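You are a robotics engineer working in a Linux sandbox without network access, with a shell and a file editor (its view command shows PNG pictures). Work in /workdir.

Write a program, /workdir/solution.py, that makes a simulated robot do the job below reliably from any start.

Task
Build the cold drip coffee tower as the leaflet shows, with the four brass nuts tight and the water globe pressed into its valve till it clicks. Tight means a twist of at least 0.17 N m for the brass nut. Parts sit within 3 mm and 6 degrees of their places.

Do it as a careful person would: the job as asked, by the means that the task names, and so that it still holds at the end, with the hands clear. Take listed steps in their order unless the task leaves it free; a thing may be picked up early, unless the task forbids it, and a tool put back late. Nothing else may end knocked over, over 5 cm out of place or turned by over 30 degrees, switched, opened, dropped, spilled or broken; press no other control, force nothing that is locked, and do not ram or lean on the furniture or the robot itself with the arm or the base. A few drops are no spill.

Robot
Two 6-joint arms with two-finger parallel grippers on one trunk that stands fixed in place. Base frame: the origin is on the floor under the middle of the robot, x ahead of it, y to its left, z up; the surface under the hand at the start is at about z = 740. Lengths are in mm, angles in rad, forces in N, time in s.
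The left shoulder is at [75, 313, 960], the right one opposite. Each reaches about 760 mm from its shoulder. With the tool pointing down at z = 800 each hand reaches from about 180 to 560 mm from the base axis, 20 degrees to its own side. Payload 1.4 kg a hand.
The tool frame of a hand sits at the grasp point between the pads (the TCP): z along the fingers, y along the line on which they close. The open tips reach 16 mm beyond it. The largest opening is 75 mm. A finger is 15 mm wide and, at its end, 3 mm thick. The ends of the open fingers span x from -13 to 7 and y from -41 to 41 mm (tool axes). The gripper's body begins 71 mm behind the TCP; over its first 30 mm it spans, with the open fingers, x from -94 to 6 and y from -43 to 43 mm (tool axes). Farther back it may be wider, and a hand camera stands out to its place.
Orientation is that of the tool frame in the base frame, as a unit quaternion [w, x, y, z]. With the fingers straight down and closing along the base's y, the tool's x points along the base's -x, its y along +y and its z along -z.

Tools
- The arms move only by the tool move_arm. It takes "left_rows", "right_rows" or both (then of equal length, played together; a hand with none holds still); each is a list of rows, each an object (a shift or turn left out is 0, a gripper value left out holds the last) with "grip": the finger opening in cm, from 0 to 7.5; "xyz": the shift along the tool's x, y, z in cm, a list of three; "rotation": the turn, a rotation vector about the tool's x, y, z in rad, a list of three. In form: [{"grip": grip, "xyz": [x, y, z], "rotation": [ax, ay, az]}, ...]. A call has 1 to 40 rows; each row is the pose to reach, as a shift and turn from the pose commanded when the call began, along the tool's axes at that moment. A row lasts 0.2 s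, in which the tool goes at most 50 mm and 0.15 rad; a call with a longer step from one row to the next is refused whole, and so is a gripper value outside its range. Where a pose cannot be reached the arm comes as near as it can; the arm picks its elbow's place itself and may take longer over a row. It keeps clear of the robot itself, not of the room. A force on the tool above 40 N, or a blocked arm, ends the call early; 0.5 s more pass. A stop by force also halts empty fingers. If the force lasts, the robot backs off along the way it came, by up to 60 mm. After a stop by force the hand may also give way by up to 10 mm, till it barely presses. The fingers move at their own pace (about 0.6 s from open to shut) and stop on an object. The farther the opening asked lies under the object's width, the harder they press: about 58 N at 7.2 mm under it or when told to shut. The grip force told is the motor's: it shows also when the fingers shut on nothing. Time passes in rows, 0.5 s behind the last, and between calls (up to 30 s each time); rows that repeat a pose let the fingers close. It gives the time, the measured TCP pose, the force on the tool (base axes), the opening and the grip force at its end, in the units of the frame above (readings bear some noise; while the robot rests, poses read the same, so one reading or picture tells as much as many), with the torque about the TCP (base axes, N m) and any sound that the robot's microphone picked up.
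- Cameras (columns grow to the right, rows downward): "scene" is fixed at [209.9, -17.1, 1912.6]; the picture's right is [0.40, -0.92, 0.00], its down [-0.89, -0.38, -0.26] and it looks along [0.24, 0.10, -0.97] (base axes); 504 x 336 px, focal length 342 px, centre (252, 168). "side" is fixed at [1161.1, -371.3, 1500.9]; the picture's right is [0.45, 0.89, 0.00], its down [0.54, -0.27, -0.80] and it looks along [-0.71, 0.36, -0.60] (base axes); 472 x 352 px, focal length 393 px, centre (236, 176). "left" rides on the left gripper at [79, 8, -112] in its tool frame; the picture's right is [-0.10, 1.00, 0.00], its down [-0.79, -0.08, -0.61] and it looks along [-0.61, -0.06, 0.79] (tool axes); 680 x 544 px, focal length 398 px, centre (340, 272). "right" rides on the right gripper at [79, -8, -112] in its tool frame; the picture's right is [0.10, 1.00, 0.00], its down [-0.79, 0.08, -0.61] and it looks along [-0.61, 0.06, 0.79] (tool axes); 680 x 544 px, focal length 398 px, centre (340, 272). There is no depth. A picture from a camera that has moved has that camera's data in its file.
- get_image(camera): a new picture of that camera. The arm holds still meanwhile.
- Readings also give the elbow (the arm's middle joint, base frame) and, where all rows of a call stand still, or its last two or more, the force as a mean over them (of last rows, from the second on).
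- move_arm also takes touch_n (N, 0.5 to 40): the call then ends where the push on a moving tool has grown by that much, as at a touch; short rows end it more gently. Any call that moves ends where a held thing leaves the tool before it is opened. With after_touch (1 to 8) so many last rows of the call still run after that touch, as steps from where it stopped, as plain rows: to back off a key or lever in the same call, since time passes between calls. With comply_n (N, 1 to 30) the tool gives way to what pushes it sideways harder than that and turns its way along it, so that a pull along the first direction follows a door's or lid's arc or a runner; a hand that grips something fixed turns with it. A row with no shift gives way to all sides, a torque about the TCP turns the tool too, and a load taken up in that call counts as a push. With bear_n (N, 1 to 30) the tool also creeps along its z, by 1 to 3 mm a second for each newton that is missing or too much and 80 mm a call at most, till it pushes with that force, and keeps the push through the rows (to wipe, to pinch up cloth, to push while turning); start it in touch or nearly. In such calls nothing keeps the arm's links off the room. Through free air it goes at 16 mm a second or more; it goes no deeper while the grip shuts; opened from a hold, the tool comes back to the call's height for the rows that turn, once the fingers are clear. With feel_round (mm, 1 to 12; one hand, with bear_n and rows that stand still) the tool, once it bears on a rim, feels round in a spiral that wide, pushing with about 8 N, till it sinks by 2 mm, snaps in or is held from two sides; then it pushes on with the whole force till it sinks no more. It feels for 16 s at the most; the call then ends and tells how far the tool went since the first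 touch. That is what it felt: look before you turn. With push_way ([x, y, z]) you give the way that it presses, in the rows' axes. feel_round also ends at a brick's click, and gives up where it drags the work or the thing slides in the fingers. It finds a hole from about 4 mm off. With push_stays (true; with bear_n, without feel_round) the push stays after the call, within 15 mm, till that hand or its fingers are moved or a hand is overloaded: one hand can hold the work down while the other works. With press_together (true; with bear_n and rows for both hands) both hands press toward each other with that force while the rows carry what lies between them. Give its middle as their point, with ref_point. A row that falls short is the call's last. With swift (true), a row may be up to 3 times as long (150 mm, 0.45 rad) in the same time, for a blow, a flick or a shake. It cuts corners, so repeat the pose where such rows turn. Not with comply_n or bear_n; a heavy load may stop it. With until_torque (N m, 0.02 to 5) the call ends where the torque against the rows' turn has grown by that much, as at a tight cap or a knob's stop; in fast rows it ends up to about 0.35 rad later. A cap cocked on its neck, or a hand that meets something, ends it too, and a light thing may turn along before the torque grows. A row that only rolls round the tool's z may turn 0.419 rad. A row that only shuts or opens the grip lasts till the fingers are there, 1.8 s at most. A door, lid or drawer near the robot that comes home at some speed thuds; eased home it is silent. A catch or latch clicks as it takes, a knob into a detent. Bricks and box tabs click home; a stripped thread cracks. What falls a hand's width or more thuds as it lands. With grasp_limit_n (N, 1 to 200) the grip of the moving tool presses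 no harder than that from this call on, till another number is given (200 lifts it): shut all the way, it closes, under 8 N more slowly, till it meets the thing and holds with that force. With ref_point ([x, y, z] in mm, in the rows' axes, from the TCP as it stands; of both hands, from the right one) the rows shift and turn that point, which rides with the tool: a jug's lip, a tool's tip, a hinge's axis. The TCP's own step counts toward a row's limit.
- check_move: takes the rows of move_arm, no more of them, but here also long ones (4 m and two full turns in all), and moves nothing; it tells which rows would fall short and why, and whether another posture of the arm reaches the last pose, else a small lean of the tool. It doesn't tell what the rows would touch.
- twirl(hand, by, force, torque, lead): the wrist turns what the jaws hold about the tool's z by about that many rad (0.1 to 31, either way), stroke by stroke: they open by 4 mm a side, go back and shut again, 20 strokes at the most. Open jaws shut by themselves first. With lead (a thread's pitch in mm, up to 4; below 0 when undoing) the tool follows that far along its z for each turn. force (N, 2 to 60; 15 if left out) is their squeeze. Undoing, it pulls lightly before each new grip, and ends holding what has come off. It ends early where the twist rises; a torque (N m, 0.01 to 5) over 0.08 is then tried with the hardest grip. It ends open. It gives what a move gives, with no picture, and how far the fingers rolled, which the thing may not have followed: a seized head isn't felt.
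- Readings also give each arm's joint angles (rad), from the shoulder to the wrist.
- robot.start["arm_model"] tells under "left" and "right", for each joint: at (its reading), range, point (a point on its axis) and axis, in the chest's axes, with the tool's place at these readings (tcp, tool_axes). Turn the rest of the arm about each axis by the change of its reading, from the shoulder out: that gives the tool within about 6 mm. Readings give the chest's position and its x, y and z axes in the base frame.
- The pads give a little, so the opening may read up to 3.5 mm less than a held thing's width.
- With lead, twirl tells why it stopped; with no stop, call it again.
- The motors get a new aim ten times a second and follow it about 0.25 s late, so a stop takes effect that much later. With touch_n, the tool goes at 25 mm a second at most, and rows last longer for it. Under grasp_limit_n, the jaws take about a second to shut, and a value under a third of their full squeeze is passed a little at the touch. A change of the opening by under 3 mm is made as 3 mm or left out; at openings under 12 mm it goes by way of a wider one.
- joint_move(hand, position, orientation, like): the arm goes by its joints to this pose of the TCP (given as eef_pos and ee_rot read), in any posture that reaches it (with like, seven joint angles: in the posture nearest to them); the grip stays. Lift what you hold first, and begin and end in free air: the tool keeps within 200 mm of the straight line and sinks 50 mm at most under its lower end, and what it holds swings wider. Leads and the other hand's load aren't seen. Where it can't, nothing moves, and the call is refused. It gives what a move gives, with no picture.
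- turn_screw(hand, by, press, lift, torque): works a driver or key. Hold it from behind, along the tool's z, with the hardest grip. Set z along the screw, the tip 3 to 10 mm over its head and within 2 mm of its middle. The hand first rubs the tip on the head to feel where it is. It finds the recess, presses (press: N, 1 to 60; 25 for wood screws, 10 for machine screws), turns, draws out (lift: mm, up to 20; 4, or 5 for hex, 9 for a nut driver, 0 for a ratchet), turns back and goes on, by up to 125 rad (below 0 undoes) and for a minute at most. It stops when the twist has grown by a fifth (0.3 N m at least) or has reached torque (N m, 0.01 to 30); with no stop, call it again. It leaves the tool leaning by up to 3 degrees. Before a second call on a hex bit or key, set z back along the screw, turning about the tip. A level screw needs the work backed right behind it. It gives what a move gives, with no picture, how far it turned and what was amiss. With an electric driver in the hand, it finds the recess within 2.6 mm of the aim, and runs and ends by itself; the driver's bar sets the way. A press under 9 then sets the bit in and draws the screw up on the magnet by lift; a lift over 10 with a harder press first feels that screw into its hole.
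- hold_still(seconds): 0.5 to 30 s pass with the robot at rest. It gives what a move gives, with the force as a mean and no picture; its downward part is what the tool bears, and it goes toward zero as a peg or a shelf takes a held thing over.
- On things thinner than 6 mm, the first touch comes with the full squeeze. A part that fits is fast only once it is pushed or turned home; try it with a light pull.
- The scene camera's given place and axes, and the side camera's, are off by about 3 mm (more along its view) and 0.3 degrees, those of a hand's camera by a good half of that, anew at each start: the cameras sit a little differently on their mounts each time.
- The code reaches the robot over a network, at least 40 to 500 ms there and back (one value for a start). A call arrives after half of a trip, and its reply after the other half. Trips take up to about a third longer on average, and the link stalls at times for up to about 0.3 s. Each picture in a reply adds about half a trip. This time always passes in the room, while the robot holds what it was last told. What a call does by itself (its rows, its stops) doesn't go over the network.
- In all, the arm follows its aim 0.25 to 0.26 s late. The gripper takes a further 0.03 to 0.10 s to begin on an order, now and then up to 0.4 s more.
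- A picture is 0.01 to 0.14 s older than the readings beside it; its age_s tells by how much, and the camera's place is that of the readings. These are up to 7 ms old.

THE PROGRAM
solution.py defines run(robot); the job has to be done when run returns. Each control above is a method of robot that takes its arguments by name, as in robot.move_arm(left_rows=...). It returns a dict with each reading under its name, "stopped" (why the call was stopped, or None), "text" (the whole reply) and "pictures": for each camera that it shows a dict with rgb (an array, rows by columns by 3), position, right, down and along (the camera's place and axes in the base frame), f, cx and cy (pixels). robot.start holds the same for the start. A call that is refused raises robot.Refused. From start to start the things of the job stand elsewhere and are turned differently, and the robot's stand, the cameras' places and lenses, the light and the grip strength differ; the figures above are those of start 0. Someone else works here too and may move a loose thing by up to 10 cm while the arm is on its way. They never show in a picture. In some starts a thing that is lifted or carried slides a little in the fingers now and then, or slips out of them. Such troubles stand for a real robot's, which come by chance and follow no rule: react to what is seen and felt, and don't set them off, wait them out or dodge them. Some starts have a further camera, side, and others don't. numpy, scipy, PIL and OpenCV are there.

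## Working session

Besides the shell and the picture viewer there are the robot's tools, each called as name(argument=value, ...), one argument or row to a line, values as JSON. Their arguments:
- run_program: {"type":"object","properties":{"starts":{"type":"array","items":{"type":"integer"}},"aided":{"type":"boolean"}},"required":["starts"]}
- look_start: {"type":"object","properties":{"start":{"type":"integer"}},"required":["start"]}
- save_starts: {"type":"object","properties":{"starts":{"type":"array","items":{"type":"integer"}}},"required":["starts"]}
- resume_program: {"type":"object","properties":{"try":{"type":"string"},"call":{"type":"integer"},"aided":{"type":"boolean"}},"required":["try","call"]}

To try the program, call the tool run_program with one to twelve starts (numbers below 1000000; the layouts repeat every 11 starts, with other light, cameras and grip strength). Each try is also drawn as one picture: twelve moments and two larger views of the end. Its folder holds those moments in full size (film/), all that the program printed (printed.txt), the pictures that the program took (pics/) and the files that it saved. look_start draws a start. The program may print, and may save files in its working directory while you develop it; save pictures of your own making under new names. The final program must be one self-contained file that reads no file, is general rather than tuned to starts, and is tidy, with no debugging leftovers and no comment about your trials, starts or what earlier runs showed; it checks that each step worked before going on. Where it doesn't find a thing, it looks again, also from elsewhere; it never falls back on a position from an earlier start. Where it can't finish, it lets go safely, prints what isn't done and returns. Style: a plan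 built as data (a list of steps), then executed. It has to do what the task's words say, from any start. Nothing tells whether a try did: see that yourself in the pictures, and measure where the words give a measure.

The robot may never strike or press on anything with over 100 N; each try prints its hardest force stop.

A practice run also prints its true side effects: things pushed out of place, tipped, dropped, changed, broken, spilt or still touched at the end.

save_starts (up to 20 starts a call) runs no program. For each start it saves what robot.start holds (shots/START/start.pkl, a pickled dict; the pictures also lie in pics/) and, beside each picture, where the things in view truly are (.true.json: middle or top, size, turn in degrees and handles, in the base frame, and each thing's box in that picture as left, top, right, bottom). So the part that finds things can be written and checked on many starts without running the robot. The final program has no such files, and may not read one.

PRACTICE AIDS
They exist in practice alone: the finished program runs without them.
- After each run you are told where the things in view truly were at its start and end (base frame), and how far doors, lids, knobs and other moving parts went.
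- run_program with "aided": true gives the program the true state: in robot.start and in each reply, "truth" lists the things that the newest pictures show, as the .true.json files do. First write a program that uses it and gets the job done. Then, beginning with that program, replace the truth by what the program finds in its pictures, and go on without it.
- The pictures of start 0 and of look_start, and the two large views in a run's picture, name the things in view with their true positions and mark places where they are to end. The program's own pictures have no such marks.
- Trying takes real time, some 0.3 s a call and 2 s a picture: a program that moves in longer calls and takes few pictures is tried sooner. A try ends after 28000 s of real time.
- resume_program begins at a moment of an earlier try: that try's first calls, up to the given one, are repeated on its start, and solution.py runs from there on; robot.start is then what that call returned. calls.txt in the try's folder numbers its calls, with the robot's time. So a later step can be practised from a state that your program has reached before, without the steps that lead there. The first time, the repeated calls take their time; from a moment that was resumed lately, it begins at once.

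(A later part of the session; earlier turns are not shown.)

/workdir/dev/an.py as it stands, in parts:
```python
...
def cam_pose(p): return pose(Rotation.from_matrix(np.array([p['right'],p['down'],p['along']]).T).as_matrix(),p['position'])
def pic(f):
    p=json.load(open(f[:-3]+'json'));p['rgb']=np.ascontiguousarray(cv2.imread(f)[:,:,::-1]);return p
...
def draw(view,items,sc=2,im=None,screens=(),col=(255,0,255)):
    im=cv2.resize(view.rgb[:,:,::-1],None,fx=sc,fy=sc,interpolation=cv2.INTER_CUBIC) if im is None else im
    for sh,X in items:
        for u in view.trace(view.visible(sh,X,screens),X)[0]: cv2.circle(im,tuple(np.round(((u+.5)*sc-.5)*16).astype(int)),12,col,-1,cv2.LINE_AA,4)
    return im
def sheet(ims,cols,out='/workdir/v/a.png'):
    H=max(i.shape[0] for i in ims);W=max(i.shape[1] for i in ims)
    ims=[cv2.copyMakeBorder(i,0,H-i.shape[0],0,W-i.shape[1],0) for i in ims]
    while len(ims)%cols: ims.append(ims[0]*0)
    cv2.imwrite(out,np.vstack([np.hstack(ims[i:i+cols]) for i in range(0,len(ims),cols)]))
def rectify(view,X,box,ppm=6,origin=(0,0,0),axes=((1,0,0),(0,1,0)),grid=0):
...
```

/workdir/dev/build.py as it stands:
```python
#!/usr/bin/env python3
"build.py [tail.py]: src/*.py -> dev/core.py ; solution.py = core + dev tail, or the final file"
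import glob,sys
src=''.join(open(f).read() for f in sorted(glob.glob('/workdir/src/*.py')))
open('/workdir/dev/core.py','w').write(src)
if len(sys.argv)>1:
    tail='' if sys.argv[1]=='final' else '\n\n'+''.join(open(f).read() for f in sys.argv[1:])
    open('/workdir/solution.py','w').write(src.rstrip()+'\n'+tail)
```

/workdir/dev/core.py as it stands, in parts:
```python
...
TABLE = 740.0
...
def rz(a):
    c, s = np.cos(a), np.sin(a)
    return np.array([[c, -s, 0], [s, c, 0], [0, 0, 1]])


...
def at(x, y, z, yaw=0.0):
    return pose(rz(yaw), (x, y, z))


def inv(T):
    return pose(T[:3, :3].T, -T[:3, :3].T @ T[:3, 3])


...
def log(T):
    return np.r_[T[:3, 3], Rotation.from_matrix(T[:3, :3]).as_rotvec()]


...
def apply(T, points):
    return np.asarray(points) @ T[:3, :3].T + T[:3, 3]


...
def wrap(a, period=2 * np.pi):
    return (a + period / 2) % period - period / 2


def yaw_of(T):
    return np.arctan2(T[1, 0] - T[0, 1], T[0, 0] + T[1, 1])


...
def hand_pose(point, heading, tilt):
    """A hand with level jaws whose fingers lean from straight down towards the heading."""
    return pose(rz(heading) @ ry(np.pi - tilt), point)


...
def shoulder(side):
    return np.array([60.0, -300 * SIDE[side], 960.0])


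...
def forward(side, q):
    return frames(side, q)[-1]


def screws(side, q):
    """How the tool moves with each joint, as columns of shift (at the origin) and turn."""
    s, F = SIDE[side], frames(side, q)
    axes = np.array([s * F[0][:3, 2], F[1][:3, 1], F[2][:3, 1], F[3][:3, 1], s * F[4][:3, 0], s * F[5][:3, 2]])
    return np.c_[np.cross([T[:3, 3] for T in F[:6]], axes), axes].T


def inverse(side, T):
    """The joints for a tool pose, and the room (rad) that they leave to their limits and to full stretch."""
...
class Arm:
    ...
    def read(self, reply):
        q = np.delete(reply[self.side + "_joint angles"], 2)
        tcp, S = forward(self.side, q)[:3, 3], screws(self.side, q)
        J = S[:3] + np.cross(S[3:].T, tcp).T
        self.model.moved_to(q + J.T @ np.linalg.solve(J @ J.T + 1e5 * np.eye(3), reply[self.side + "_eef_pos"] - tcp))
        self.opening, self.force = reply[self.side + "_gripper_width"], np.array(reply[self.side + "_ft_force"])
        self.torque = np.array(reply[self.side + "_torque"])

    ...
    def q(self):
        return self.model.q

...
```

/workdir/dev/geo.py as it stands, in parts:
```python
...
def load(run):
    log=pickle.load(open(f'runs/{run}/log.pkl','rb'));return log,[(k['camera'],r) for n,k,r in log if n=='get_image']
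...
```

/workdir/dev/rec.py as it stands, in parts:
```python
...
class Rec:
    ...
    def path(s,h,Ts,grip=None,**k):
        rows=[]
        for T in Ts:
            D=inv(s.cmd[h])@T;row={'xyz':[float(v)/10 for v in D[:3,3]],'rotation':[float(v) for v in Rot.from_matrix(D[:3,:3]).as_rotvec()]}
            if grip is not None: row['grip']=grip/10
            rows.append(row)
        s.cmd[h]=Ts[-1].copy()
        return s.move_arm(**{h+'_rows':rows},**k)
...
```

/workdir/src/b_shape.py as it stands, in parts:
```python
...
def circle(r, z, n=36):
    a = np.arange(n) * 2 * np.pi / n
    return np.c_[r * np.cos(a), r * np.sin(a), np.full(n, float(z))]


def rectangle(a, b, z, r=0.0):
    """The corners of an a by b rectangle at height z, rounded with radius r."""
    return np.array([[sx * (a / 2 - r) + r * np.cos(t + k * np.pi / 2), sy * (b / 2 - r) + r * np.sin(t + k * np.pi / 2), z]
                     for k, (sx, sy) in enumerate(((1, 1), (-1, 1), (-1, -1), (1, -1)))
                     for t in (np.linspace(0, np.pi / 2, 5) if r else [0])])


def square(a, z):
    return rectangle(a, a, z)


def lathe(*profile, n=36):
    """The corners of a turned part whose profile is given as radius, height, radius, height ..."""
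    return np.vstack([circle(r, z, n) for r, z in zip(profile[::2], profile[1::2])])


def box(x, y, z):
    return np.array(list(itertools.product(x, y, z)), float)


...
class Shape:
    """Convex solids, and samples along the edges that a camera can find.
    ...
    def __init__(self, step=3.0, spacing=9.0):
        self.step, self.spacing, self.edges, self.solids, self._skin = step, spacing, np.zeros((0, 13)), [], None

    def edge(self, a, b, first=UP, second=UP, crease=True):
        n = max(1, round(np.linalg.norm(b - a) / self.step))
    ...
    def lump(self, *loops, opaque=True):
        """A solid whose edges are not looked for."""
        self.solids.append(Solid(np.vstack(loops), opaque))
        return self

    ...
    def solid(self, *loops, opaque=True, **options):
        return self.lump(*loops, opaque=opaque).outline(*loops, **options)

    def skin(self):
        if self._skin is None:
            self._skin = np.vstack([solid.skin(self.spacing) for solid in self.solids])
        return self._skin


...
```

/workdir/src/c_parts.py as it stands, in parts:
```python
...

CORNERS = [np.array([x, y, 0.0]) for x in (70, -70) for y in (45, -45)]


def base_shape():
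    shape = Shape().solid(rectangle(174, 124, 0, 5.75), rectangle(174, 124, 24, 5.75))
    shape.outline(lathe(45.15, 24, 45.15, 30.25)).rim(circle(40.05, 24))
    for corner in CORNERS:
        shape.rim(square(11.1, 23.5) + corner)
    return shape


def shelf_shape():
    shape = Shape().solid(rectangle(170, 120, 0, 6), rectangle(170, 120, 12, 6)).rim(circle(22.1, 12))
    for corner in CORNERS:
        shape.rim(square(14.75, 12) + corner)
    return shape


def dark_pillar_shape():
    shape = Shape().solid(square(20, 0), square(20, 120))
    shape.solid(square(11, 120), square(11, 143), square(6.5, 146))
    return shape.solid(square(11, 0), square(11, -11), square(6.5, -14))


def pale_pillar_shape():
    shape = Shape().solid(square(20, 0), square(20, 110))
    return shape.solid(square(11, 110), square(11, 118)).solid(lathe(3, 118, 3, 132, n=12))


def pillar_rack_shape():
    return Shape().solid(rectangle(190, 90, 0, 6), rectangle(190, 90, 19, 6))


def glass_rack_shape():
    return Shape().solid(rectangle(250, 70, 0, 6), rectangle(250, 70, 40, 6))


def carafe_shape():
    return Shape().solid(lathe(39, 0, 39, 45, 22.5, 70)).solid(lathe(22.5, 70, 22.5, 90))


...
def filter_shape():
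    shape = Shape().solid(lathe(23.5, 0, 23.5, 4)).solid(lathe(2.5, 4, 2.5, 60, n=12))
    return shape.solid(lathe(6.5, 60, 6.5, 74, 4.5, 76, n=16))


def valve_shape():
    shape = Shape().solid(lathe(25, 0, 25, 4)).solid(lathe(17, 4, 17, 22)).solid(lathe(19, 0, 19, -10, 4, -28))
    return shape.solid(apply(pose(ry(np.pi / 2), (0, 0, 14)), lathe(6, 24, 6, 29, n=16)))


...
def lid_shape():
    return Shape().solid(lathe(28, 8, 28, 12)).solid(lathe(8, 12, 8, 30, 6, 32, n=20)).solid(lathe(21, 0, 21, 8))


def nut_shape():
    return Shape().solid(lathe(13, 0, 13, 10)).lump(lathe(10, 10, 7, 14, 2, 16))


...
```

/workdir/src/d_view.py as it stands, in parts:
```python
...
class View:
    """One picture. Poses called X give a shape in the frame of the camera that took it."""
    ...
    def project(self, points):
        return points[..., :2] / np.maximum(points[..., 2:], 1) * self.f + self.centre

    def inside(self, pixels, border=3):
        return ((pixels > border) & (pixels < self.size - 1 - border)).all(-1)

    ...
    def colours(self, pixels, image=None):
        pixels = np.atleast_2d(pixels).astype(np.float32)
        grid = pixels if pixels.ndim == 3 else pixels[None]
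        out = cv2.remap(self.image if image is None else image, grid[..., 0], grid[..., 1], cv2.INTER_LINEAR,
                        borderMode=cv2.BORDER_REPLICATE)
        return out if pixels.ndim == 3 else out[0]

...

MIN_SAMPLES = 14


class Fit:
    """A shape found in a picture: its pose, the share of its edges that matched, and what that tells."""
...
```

View /workdir/v/a.png

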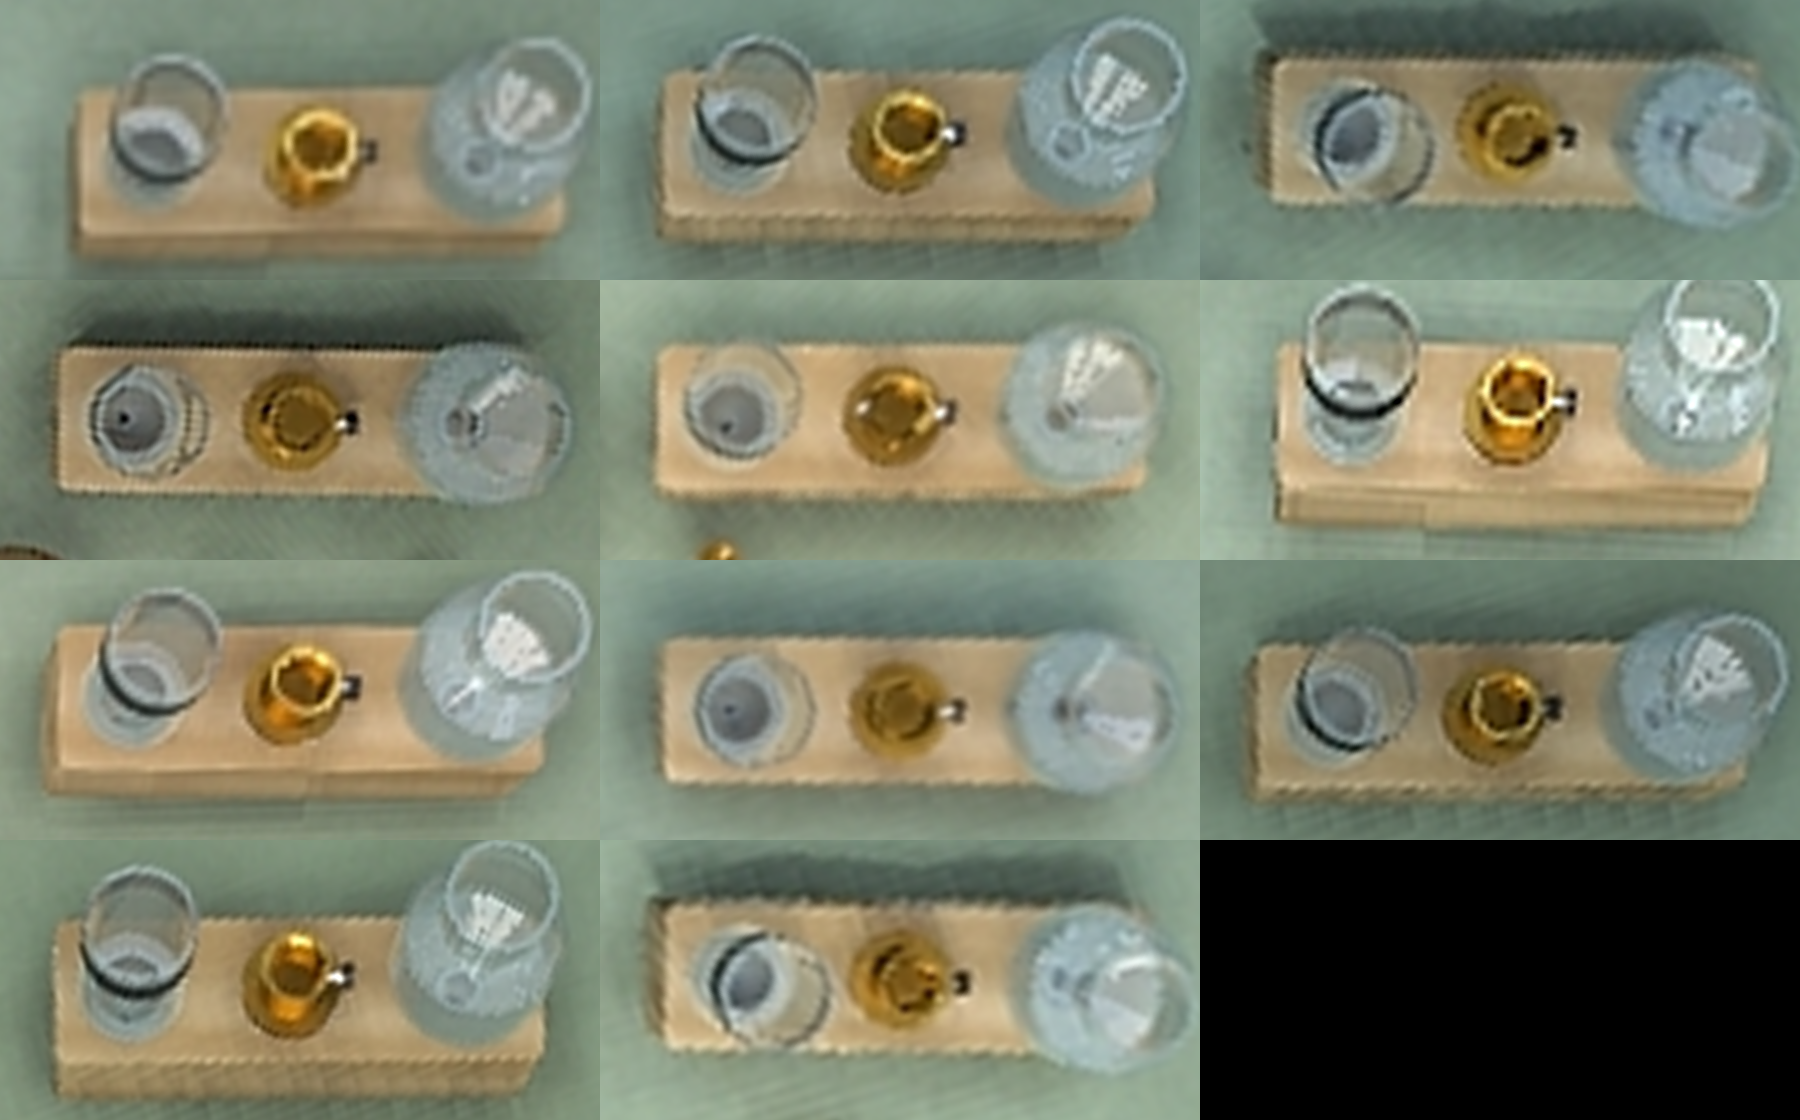

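```bash
cd /workdir && python3 - <<'EOF'
s=open('src/b_shape.py').read()
s=s.replace('''        self.step, self.spacing, self.edges, self.solids, self._skin = step, spacing, np.zeros((0, 13)), [], None
''','''        self.step, self.spacing, self.edges, self.solids, self._skin = step, spacing, np.zeros((0, 13)), [], None
        self.paints, self.period = [], 0.0
''').replace('''    def skin(self):
''','''    def paint(self, colour, *points):
        """Level points at which a colour shows from above."""
        self.paints.append((colour, np.vstack(points)))
        return self

    def repeats(self, period):
        """The turn after which the shape looks the same; it is 0 for a round one."""
        self.period = period
        return self

    def skin(self):
''')
s=s.replace('''def square(a, z):''','''def fence(a, b, z=0.0):
    """Points all along the sides of an a by b rectangle."""
    corners = rectangle(a, b, z)
    return np.vstack([np.linspace(p, q, 5)[1:] for p, q in zip(corners, np.roll(corners, 1, 0))])


def square(a, z):''')
open('src/b_shape.py','w').write(s)
s=open('src/c_parts.py').read()
s=s.replace('''        shape.rim(square(11.1, 23.5) + corner)
    return shape''','''        shape.rim(square(11.1, 23.5) + corner)
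    return shape.paint("stone", fence(160, 110, 24), circle(25, 24, 6)).paint("table", fence(200, 150)).repeats(np.pi)''')
s=s.replace('''        shape.rim(square(14.75, 12) + corner)
    return shape''','''        shape.rim(square(14.75, 12) + corner)
    shape.paint("brown", fence(160, 110, 12), circle(32, 12, 8)).paint("table", circle(10, 0, 6))
    return shape.paint("table", fence(186, 136)).repeats(np.pi)''')
s=s.replace('''    return shape.solid(square(11, 0), square(11, -11), square(6.5, -14))''','''    return shape.solid(square(11, 0), square(11, -11), square(6.5, -14)).repeats(np.pi / 2)''')
s=s.replace('''.solid(lathe(3, 118, 3, 132, n=12))''','''.solid(lathe(3, 118, 3, 132, n=12)).repeats(np.pi / 2)''')
s=s.replace('''    return Shape().solid(rectangle(190, 90, 0, 6), rectangle(190, 90, 19, 6))''','''    shape = Shape().solid(rectangle(190, 90, 0, 6), rectangle(190, 90, 19, 6))
    shape.paint("wood", fence(180, 80, 19)).paint("table", fence(224, 124)).paint("wood", box(SLOTS, (25,), (115,)))
    return shape.paint("brown", box(SLOTS, (-25,), (100,))).paint("brown", box(SLOTS, (-25,), (140,))).repeats(2 * np.pi)''')
s=s.replace('''    return Shape().solid(rectangle(250, 70, 0, 6), rectangle(250, 70, 40, 6))''','''    shape = Shape().solid(rectangle(244, 72, 0, 6), rectangle(244, 72, 40, 6))
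    shape.paint("wood", box((-114, -45, -25, 25), (-29, 29), (40,))).paint("brass", circle(19, 46, 8))
    return shape.paint("glass", circle(35, 78, 12) + (82, 0, 0)).paint("table", fence(280, 110)).repeats(2 * np.pi)''')
s=s.replace('''    return Shape().solid(lathe(39, 0, 39, 45, 22.5, 70)).solid(lathe(22.5, 70, 22.5, 90))''','''    shape = Shape().solid(lathe(39, 0, 39, 45, 22.5, 70)).solid(lathe(22.5, 70, 22.5, 90))
    return shape.paint("amber", circle(31, 40, 12), circle(12, 40, 4)).paint("table", circle(54, 35, 12))''')
s=s.replace('''    return shape.solid(lathe(6.5, 60, 6.5, 74, 4.5, 76, n=16))''','''    return shape.solid(lathe(6.5, 60, 6.5, 74, 4.5, 76, n=16)).paint("white", circle(16, 4, 12)).paint("table", circle(32, 0, 12))''')
s=s.replace('''lathe(6, 24, 6, 29, n=16)))''','''lathe(6, 24, 6, 29, n=16))).repeats(2 * np.pi)''')
s=s.replace('''    return Shape().solid(lathe(28, 8, 28, 12)).solid(lathe(8, 12, 8, 30, 6, 32, n=20)).solid(lathe(21, 0, 21, 8))''','''    shape = Shape().solid(lathe(28, 8, 28, 12)).solid(lathe(8, 12, 8, 30, 6, 32, n=20)).solid(lathe(21, 0, 21, 8))
    return shape.paint("brown", circle(21, 12, 12)).paint("brass", circle(3, 26, 4)).paint("table", circle(38, 6, 12))''')
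s=s.replace('''    return Shape().solid(lathe(13, 0, 13, 10)).lump(lathe(10, 10, 7, 14, 2, 16))''','''    shape = Shape().solid(lathe(13, 0, 13, 10)).lump(lathe(10, 10, 7, 14, 2, 16))
    return shape.paint("brass", circle(7, 9, 8)).paint("table", circle(22, 4, 12))''')
s=s.replace('''for y in (45, -45)]
''','''for y in (45, -45)]
SLOTS = (75, 25, -25, -75)

# Mean and spread of the logarithms of brightness, red over green and blue over green, against the table's.
COLOURS = {"table": ((-0.08, 0.0, 0.0), (0.22, 0.04, 0.04)), "stone": ((-0.4, 0.08, 0.18), (0.25, 0.05, 0.05)),
           "brown": ((-0.5, 0.39, -0.1), (0.35, 0.06, 0.07)), "wood": ((-0.05, 0.25, -0.17), (0.22, 0.05, 0.08)),
           "brass": ((-0.3, 0.33, -0.8), (0.5, 0.13, 0.27)), "amber": ((-0.45, 0.22, -0.27), (0.22, 0.07, 0.13)),
           "white": ((0.45, 0.11, 0.11), (0.15, 0.05, 0.05)), "glass": ((0.07, 0.02, 0.11), (0.15, 0.04, 0.035))}
''')
open('src/c_parts.py','w').write(s)
s=open('src/d_view.py').read()
s=s.replace('''

MIN_SAMPLES = 14
''','''
    def sweep(self, shape, camera, middle, reach, cell=2.5):
        """Poses on the table, within reach of the middle, at which a shape's colours show: the best first."""
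        back, tone = inv(camera), np.log(self.rgb.astype(np.float32) + 4)
        tone = np.dstack([tone.mean(2), tone[..., 0] - tone[..., 1], tone[..., 2] - tone[..., 1]])
        table = apply(back, box(np.arange(330, 800, 10), np.arange(-550, 550, 10), (TABLE,)))
        table = self.colours(self.project(table[(table[:, 2] > 20) & self.inside(self.project(table))]), tone)
        tone -= np.median(table[table[:, 1] <= np.percentile(table[:, 1], 40)], 0)
        rim = int(max(np.linalg.norm(points[:, :2], axis=1).max() for _, points in shape.paints) / cell) + 2
        xs, ys = (m + cell * np.arange(-int(r / cell) - rim, int(r / cell) + rim + 1) for m, r in zip(middle, reach))
        layers = []
        for colour, points in shape.paints:
            mean, sigma = COLOURS[colour]
            likeness = 1 / (1 + (np.sum(((tone - mean) / sigma) ** 2, 2) / 7) ** 2)
            grid = apply(back, np.stack(np.meshgrid(xs, ys, TABLE + points[0, 2], indexing="ij"), -1)[:, :, 0])
            pixels = self.project(grid)
            layers.append(self.colours(pixels, likeness.astype(np.float32)) * (self.inside(pixels) & (grid[..., 2] > 20)))
        n, m = len(xs) - 2 * rim, len(ys) - 2 * rim
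        best, turns = np.zeros((n, m)), np.zeros((n, m))
        for yaw in np.arange(0, shape.period + 1e-3, np.pi / 36):
            merit = 1.0
            for layer, (_, points) in zip(layers, shape.paints):
                cells = np.round((points @ rz(yaw).T)[:, :2] / cell).astype(int) + rim
                merit = merit * sum(layer[i:i + n, j:j + m] for i, j in cells) / len(cells)
            turns[merit > best] = yaw
            best = np.maximum(best, merit)
        peaks = np.argwhere((best == cv2.dilate(best, np.ones((11, 11)))) & (best > 0.3 ** len(layers)))
        return sorted(((best[i, j] ** (1 / len(layers)), at(xs[i + rim], ys[j + rim], TABLE, turns[i, j])) for i, j in peaks),
                      key=lambda found: -found[0])


MIN_SAMPLES = 14
''')
open('src/d_view.py','w').write(s)
EOF
python3 dev/build.py; cat > dev/t.py <<'EOF'
import sys;sys.path.insert(0,'dev')
from an import *
K={'stone tower base':(base_shape(),1),'tower shelf':(shelf_shape(),2),'prack':(pillar_rack_shape(),1),'brass drip valve':(glass_rack_shape(),1),'amber carafe':(carafe_shape(),1),'white filter disc':(filter_shape(),1),'globe lid':(lid_shape(),1),'nut':(nut_shape(),4)}
R={};ims=[];nuts=[]
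for s in range(11):
    f=sorted(glob.glob(f'runs/008_start{s}/pics/*_scene.png'))[1];p=pic(f);v=View(p);Cm=cam_pose(p);t0=time.time()
    tr=pickle.load(open(f'runs/008_start{s}/log.pkl','rb'));tr=[r['truth'] for n,nm,k,r in tr if nm=='get_image' and k['camera']=='scene'][0]
    P=np.array([t['centre'] for t in tr if 'pillar' in t['name']]);tr.append(dict(name='prack',centre=P.mean(0),yaw=[t['yaw'] for t in tr if 'pillar' in t['name']][0]))
    it=[]
    for k,(sh,n) in K.items():
        c=v.sweep(sh,Cm,(570,0),(310,580));c+=[(0,np.eye(4))]*5
        err=max(min([np.linalg.norm(T[:2,3]-t['centre'][:2])+60*abs(wrap(yaw_of(T)-np.radians(t['yaw']),sh.period) if sh.period else 0) for t in tr if t['name']==k] or [0]) for _,T in c[:n])
        R.setdefault(k,[]).append((c[n-1][0],c[n][0],err));it+=[(sh,inv(Cm)@T) for _,T in c[:n]]
        if k=='nut': nuts.append([T[:2,3].round().tolist() for _,T in c[:4]])
    ims.append(draw(v,it,1.2))
print(time.time()-t0)
for k,a in R.items(): print(k);print(np.array(a).T.round(2))
print(nuts)
EOF
python3 dev/t.py
```

```text
0.6511085033416748
stone tower base
[[ 0.99  0.99  0.98  0.99  0.99  0.98  0.99  0.98  0.99  0.99  0.98]
 [ 0.75  0.79  0.77  0.8   0.78  0.79  0.79  0.75  0.79  0.79  0.79]
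 [13.98  7.41  9.41  5.55  2.17 11.04  3.51  3.6   6.32  6.46  6.05]]
tower shelf
[[ 0.91  0.92  0.91  0.93  0.93  0.91  0.86  0.95  0.92  0.91  0.92]
 [ 0.74  0.79  0.7   0.72  0.7   0.74  0.73  0.78  0.7   0.69  0.7 ]
 [16.27  3.04  9.87  6.27  3.9  11.74  3.6   6.22 10.16  6.57  5.17]]
prack
[[ 0.88  0.81  0.9   0.79  0.83  0.84  0.81  0.84  0.82  0.82  0.84]
 [ 0.75  0.75  0.69  0.66  0.75  0.68  0.7   0.72  0.76  0.69  0.67]
 [ 6.32  8.33  7.82 13.72  8.44  6.27  4.75  7.78  8.82 13.81 11.67]]
brass drip valve
[[ 0.88  0.86  0.89  0.9   0.88  0.81  0.88  0.9   0.88  0.86  0.89]
 [ 0.6   0.55  0.65  0.63  0.57  0.6   0.58  0.59  0.61  0.68  0.59]
 [18.17  7.09 11.28  3.17  5.08 14.08  7.91 10.3  11.22 19.22  8.59]]
amber carafe
[[ 0.96  0.92  0.84  0.92  0.95  0.91  0.97  0.86  0.96  0.91  0.81]
 [ 0.65  0.62  0.64  0.68  0.73  0.65  0.65  0.64  0.64  0.63  0.68]
 [17.    6.02 14.32  6.04  5.    9.01  9.22  9.34 12.66  9.34  4.03]]
white filter disc
[[ 0.99  0.96  0.96  0.98  0.98  0.97  0.98  0.97  0.98  0.97  0.95]
 [ 0.61  0.63  0.72  0.67  0.67  0.68  0.67  0.63  0.69  0.69  0.71]
 [ 9.39  7.76 10.97  2.92  4.5  11.1   7.07  5.22 10.    7.91  4.53]]
globe lid
[[ 0.99  0.98  0.92  0.96  0.99  0.98  0.99  0.97  0.98  0.98  0.93]
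 [ 0.63  0.63  0.63  0.62  0.64  0.63  0.64  0.64  0.62  0.62  0.64]
 [11.72  7.28  7.43  1.    2.06  9.66  2.5   7.16  8.54  2.69  2.12]]
nut
[[0.9  0.8  0.68 0.73 0.9  0.81 0.91 0.89 0.78 0.88 0.72]
 [0.7  0.71 0.62 0.69 0.73 0.69 0.67 0.61 0.7  0.71 0.64]
 [0.   0.   0.   0.   0.   0.   0.   0.   0.   0.   0.  ]]
[[[325.0, 38.0], [358.0, -72.0], [388.0, -5.0], [412.0, 145.0]], [[348.0, 58.0], [385.0, -95.0], [400.0, 160.0], [350.0, -32.0]], [[400.0, 18.0], [335.0, -30.0], [458.0, -10.0], [388.0, 115.0]], [[422.0, 130.0], [368.0, 115.0], [382.0, -72.0], [352.0, 5.0]], [[378.0, 72.0], [410.0, 12.0], [405.0, 130.0], [475.0, -150.0]], [[395.0, 175.0], [345.0, 95.0], [362.0, 8.0], [402.0, -65.0]], [[492.0, -128.0], [370.0, 42.0], [345.0, -18.0], [365.0, 128.0]], [[382.0, 65.0], [338.0, 48.0], [342.0, -5.0], [355.0, 115.0]], [[518.0, 28.0], [452.0, 142.0], [460.0, 80.0], [470.0, -25.0]], [[398.0, -55.0], [408.0, 58.0], [438.0, 8.0], [358.0, -5.0]], [[458.0, -50.0], [395.0, -10.0], [385.0, 135.0], [355.0, 32.0]]]
```

```bash
cd /workdir && cat > dev/t.py <<'EOF'
import sys;sys.path.insert(0,'dev')
from an import *
D=np.radians
def ok(h,p,hd,t,m=.13): return inverse(h,hand_pose(p,hd,t))[1]>m
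def rng(h,p,t):
    r=np.arctan2(p[1]-shoulder(h)[1],p[0]-60);a=[d for d in range(-130,131,5) if ok(h,p,r+D(d),D(t))]
    return (min(a),max(a),len(a)*5) if a else None
print('nut swing (deg about radial) by radius, tilt')
for R in (330,370,410,450,490,530,570,610):
    print(R,[(t,rng('right',(60+R,-300,1034),t)) for t in (15,25,35,45,55,65)])
print('min tilt radial');
for z in (1015,1045,1125,1160):
    print(z,[(R,min([t for t in range(0,100,2) if ok('right',(60+R,-300,z),0,D(t))] or [-1])) for R in range(400,700,40)])
print('shelf heading range z=1040')
for R in (420,460,500,540): print(R,[(t,rng('right',(60+R,-300,1040),t)) for t in (25,35,45,55)])
print('globe press: max force with command within limits')
KP=np.array([80,80,80,10,10,10.])
for R in (440,480,520,560):
  o=[]
  for t in (40,50,60,70,80,90):
    p=np.array((60+R,-300,1116.));q,room=inverse('right',hand_pose(p,0,D(t)))
    if room<.05: continue
    S=screws('right',q);J=S[:3]+np.cross(S[3:].T,p).T;b=-J[2]/1000/KP
    f=0
    while f<60 and inverse('right',forward('right',q+b*f))[1]>.0 and np.allclose(inverse('right',forward('right',q+b*f))[0],q+b*f,atol=1e-3): f+=1
    o.append((t,f,round(q[3],2)))
  print(R,o)
EOF
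python3 dev/t.py
```

```text
nut swing (deg about radial) by radius, tilt
330 [(15, (-50, 50, 105)), (25, (-65, 65, 135)), (35, (-70, 70, 145)), (45, (-70, 70, 145)), (55, (-70, 70, 145)), (65, (-65, 65, 135))]
370 [(15, (-35, 35, 75)), (25, (-60, 60, 125)), (35, (-65, 65, 135)), (45, (-70, 70, 145)), (55, (-70, 70, 145)), (65, (-70, 70, 145))]
410 [(15, None), (25, (-50, 50, 105)), (35, (-65, 65, 135)), (45, (-65, 65, 135)), (55, (-70, 70, 145)), (65, (-70, 70, 145))]
450 [(15, None), (25, (-40, 40, 85)), (35, (-55, 55, 115)), (45, (-65, 65, 135)), (55, (-65, 65, 135)), (65, (-70, 70, 145))]
490 [(15, None), (25, None), (35, (-40, 40, 85)), (45, (-55, 55, 115)), (55, (-65, 65, 135)), (65, (-65, 65, 135))]
530 [(15, None), (25, None), (35, None), (45, (-40, 40, 85)), (55, (-55, 55, 115)), (65, (-60, 60, 125))]
570 [(15, None), (25, None), (35, None), (45, (-15, 15, 35)), (55, (-40, 40, 85)), (65, (-55, 55, 115))]
610 [(15, None), (25, None), (35, None), (45, None), (55, (-20, 20, 45)), (65, (-40, 40, 85))]
min tilt radial
1015 [(400, 12), (440, 18), (480, 24), (520, 32), (560, 40), (600, 48), (640, 56), (680, 66)]
1045 [(400, 18), (440, 22), (480, 28), (520, 36), (560, 44), (600, 52), (640, 60), (680, 70)]
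1125 [(400, 32), (440, 36), (480, 42), (520, 50), (560, 56), (600, 64), (640, 70), (680, 80)]
1160 [(400, 38), (440, 44), (480, 50), (520, 56), (560, 62), (600, 68), (640, 76), (680, 86)]
shelf heading range z=1040
420 [(25, (-45, 45, 95)), (35, (-60, 60, 125)), (45, (-65, 65, 135)), (55, (-65, 65, 135))]
460 [(25, (-25, 25, 55)), (35, (-55, 55, 115)), (45, (-60, 60, 125)), (55, (-65, 65, 135))]
500 [(25, None), (35, (-30, 30, 65)), (45, (-50, 50, 105)), (55, (-60, 60, 125))]
540 [(25, None), (35, None), (45, (-35, 35, 75)), (55, (-50, 50, 105))]
globe press: max force with command within limits
440 [(40, 36, np.float64(1.11)), (50, 49, np.float64(0.79)), (60, 57, np.float64(0.49)), (70, 60, np.float64(0.18)), (80, 60, np.float64(-0.13)), (90, 60, np.float64(-0.46))]
480 [(40, 28, np.float64(1.21)), (50, 47, np.float64(0.82)), (60, 57, np.float64(0.49)), (70, 60, np.float64(0.17)), (80, 60, np.float64(-0.15)), (90, 60, np.float64(-0.49))]
520 [(50, 42, np.float64(0.9)), (60, 55, np.float64(0.52)), (70, 60, np.float64(0.18)), (80, 60, np.float64(-0.15)), (90, 60, np.float64(-0.49))]
560 [(60, 51, np.float64(0.59)), (70, 60, np.float64(0.22)), (80, 60, np.float64(-0.13)), (90, 60, np.float64(-0.47))]
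```

```bash
cd /workdir && cat > dev/t.py <<'EOF'
import sys;sys.path.insert(0,'dev')
from an import *
ims=[]
for s in range(11):
    f=sorted(glob.glob(f'runs/008_start{s}/pics/*_scene.png'))[1];p=pic(f);v=View(p);Cm=cam_pose(p)
    im=rectify(v,inv(Cm),(-620,620,200,900),.5,(0,0,740),((0,-1,0),(1,0,0)),100)
    cv2.circle(im,(int((620-10)*.5),int((900-425)*.5)),53,(255,0,0),1);ims.append(im)
sheet(ims,3)
EOF
python3 dev/t.py
```

```text
(no output)
```

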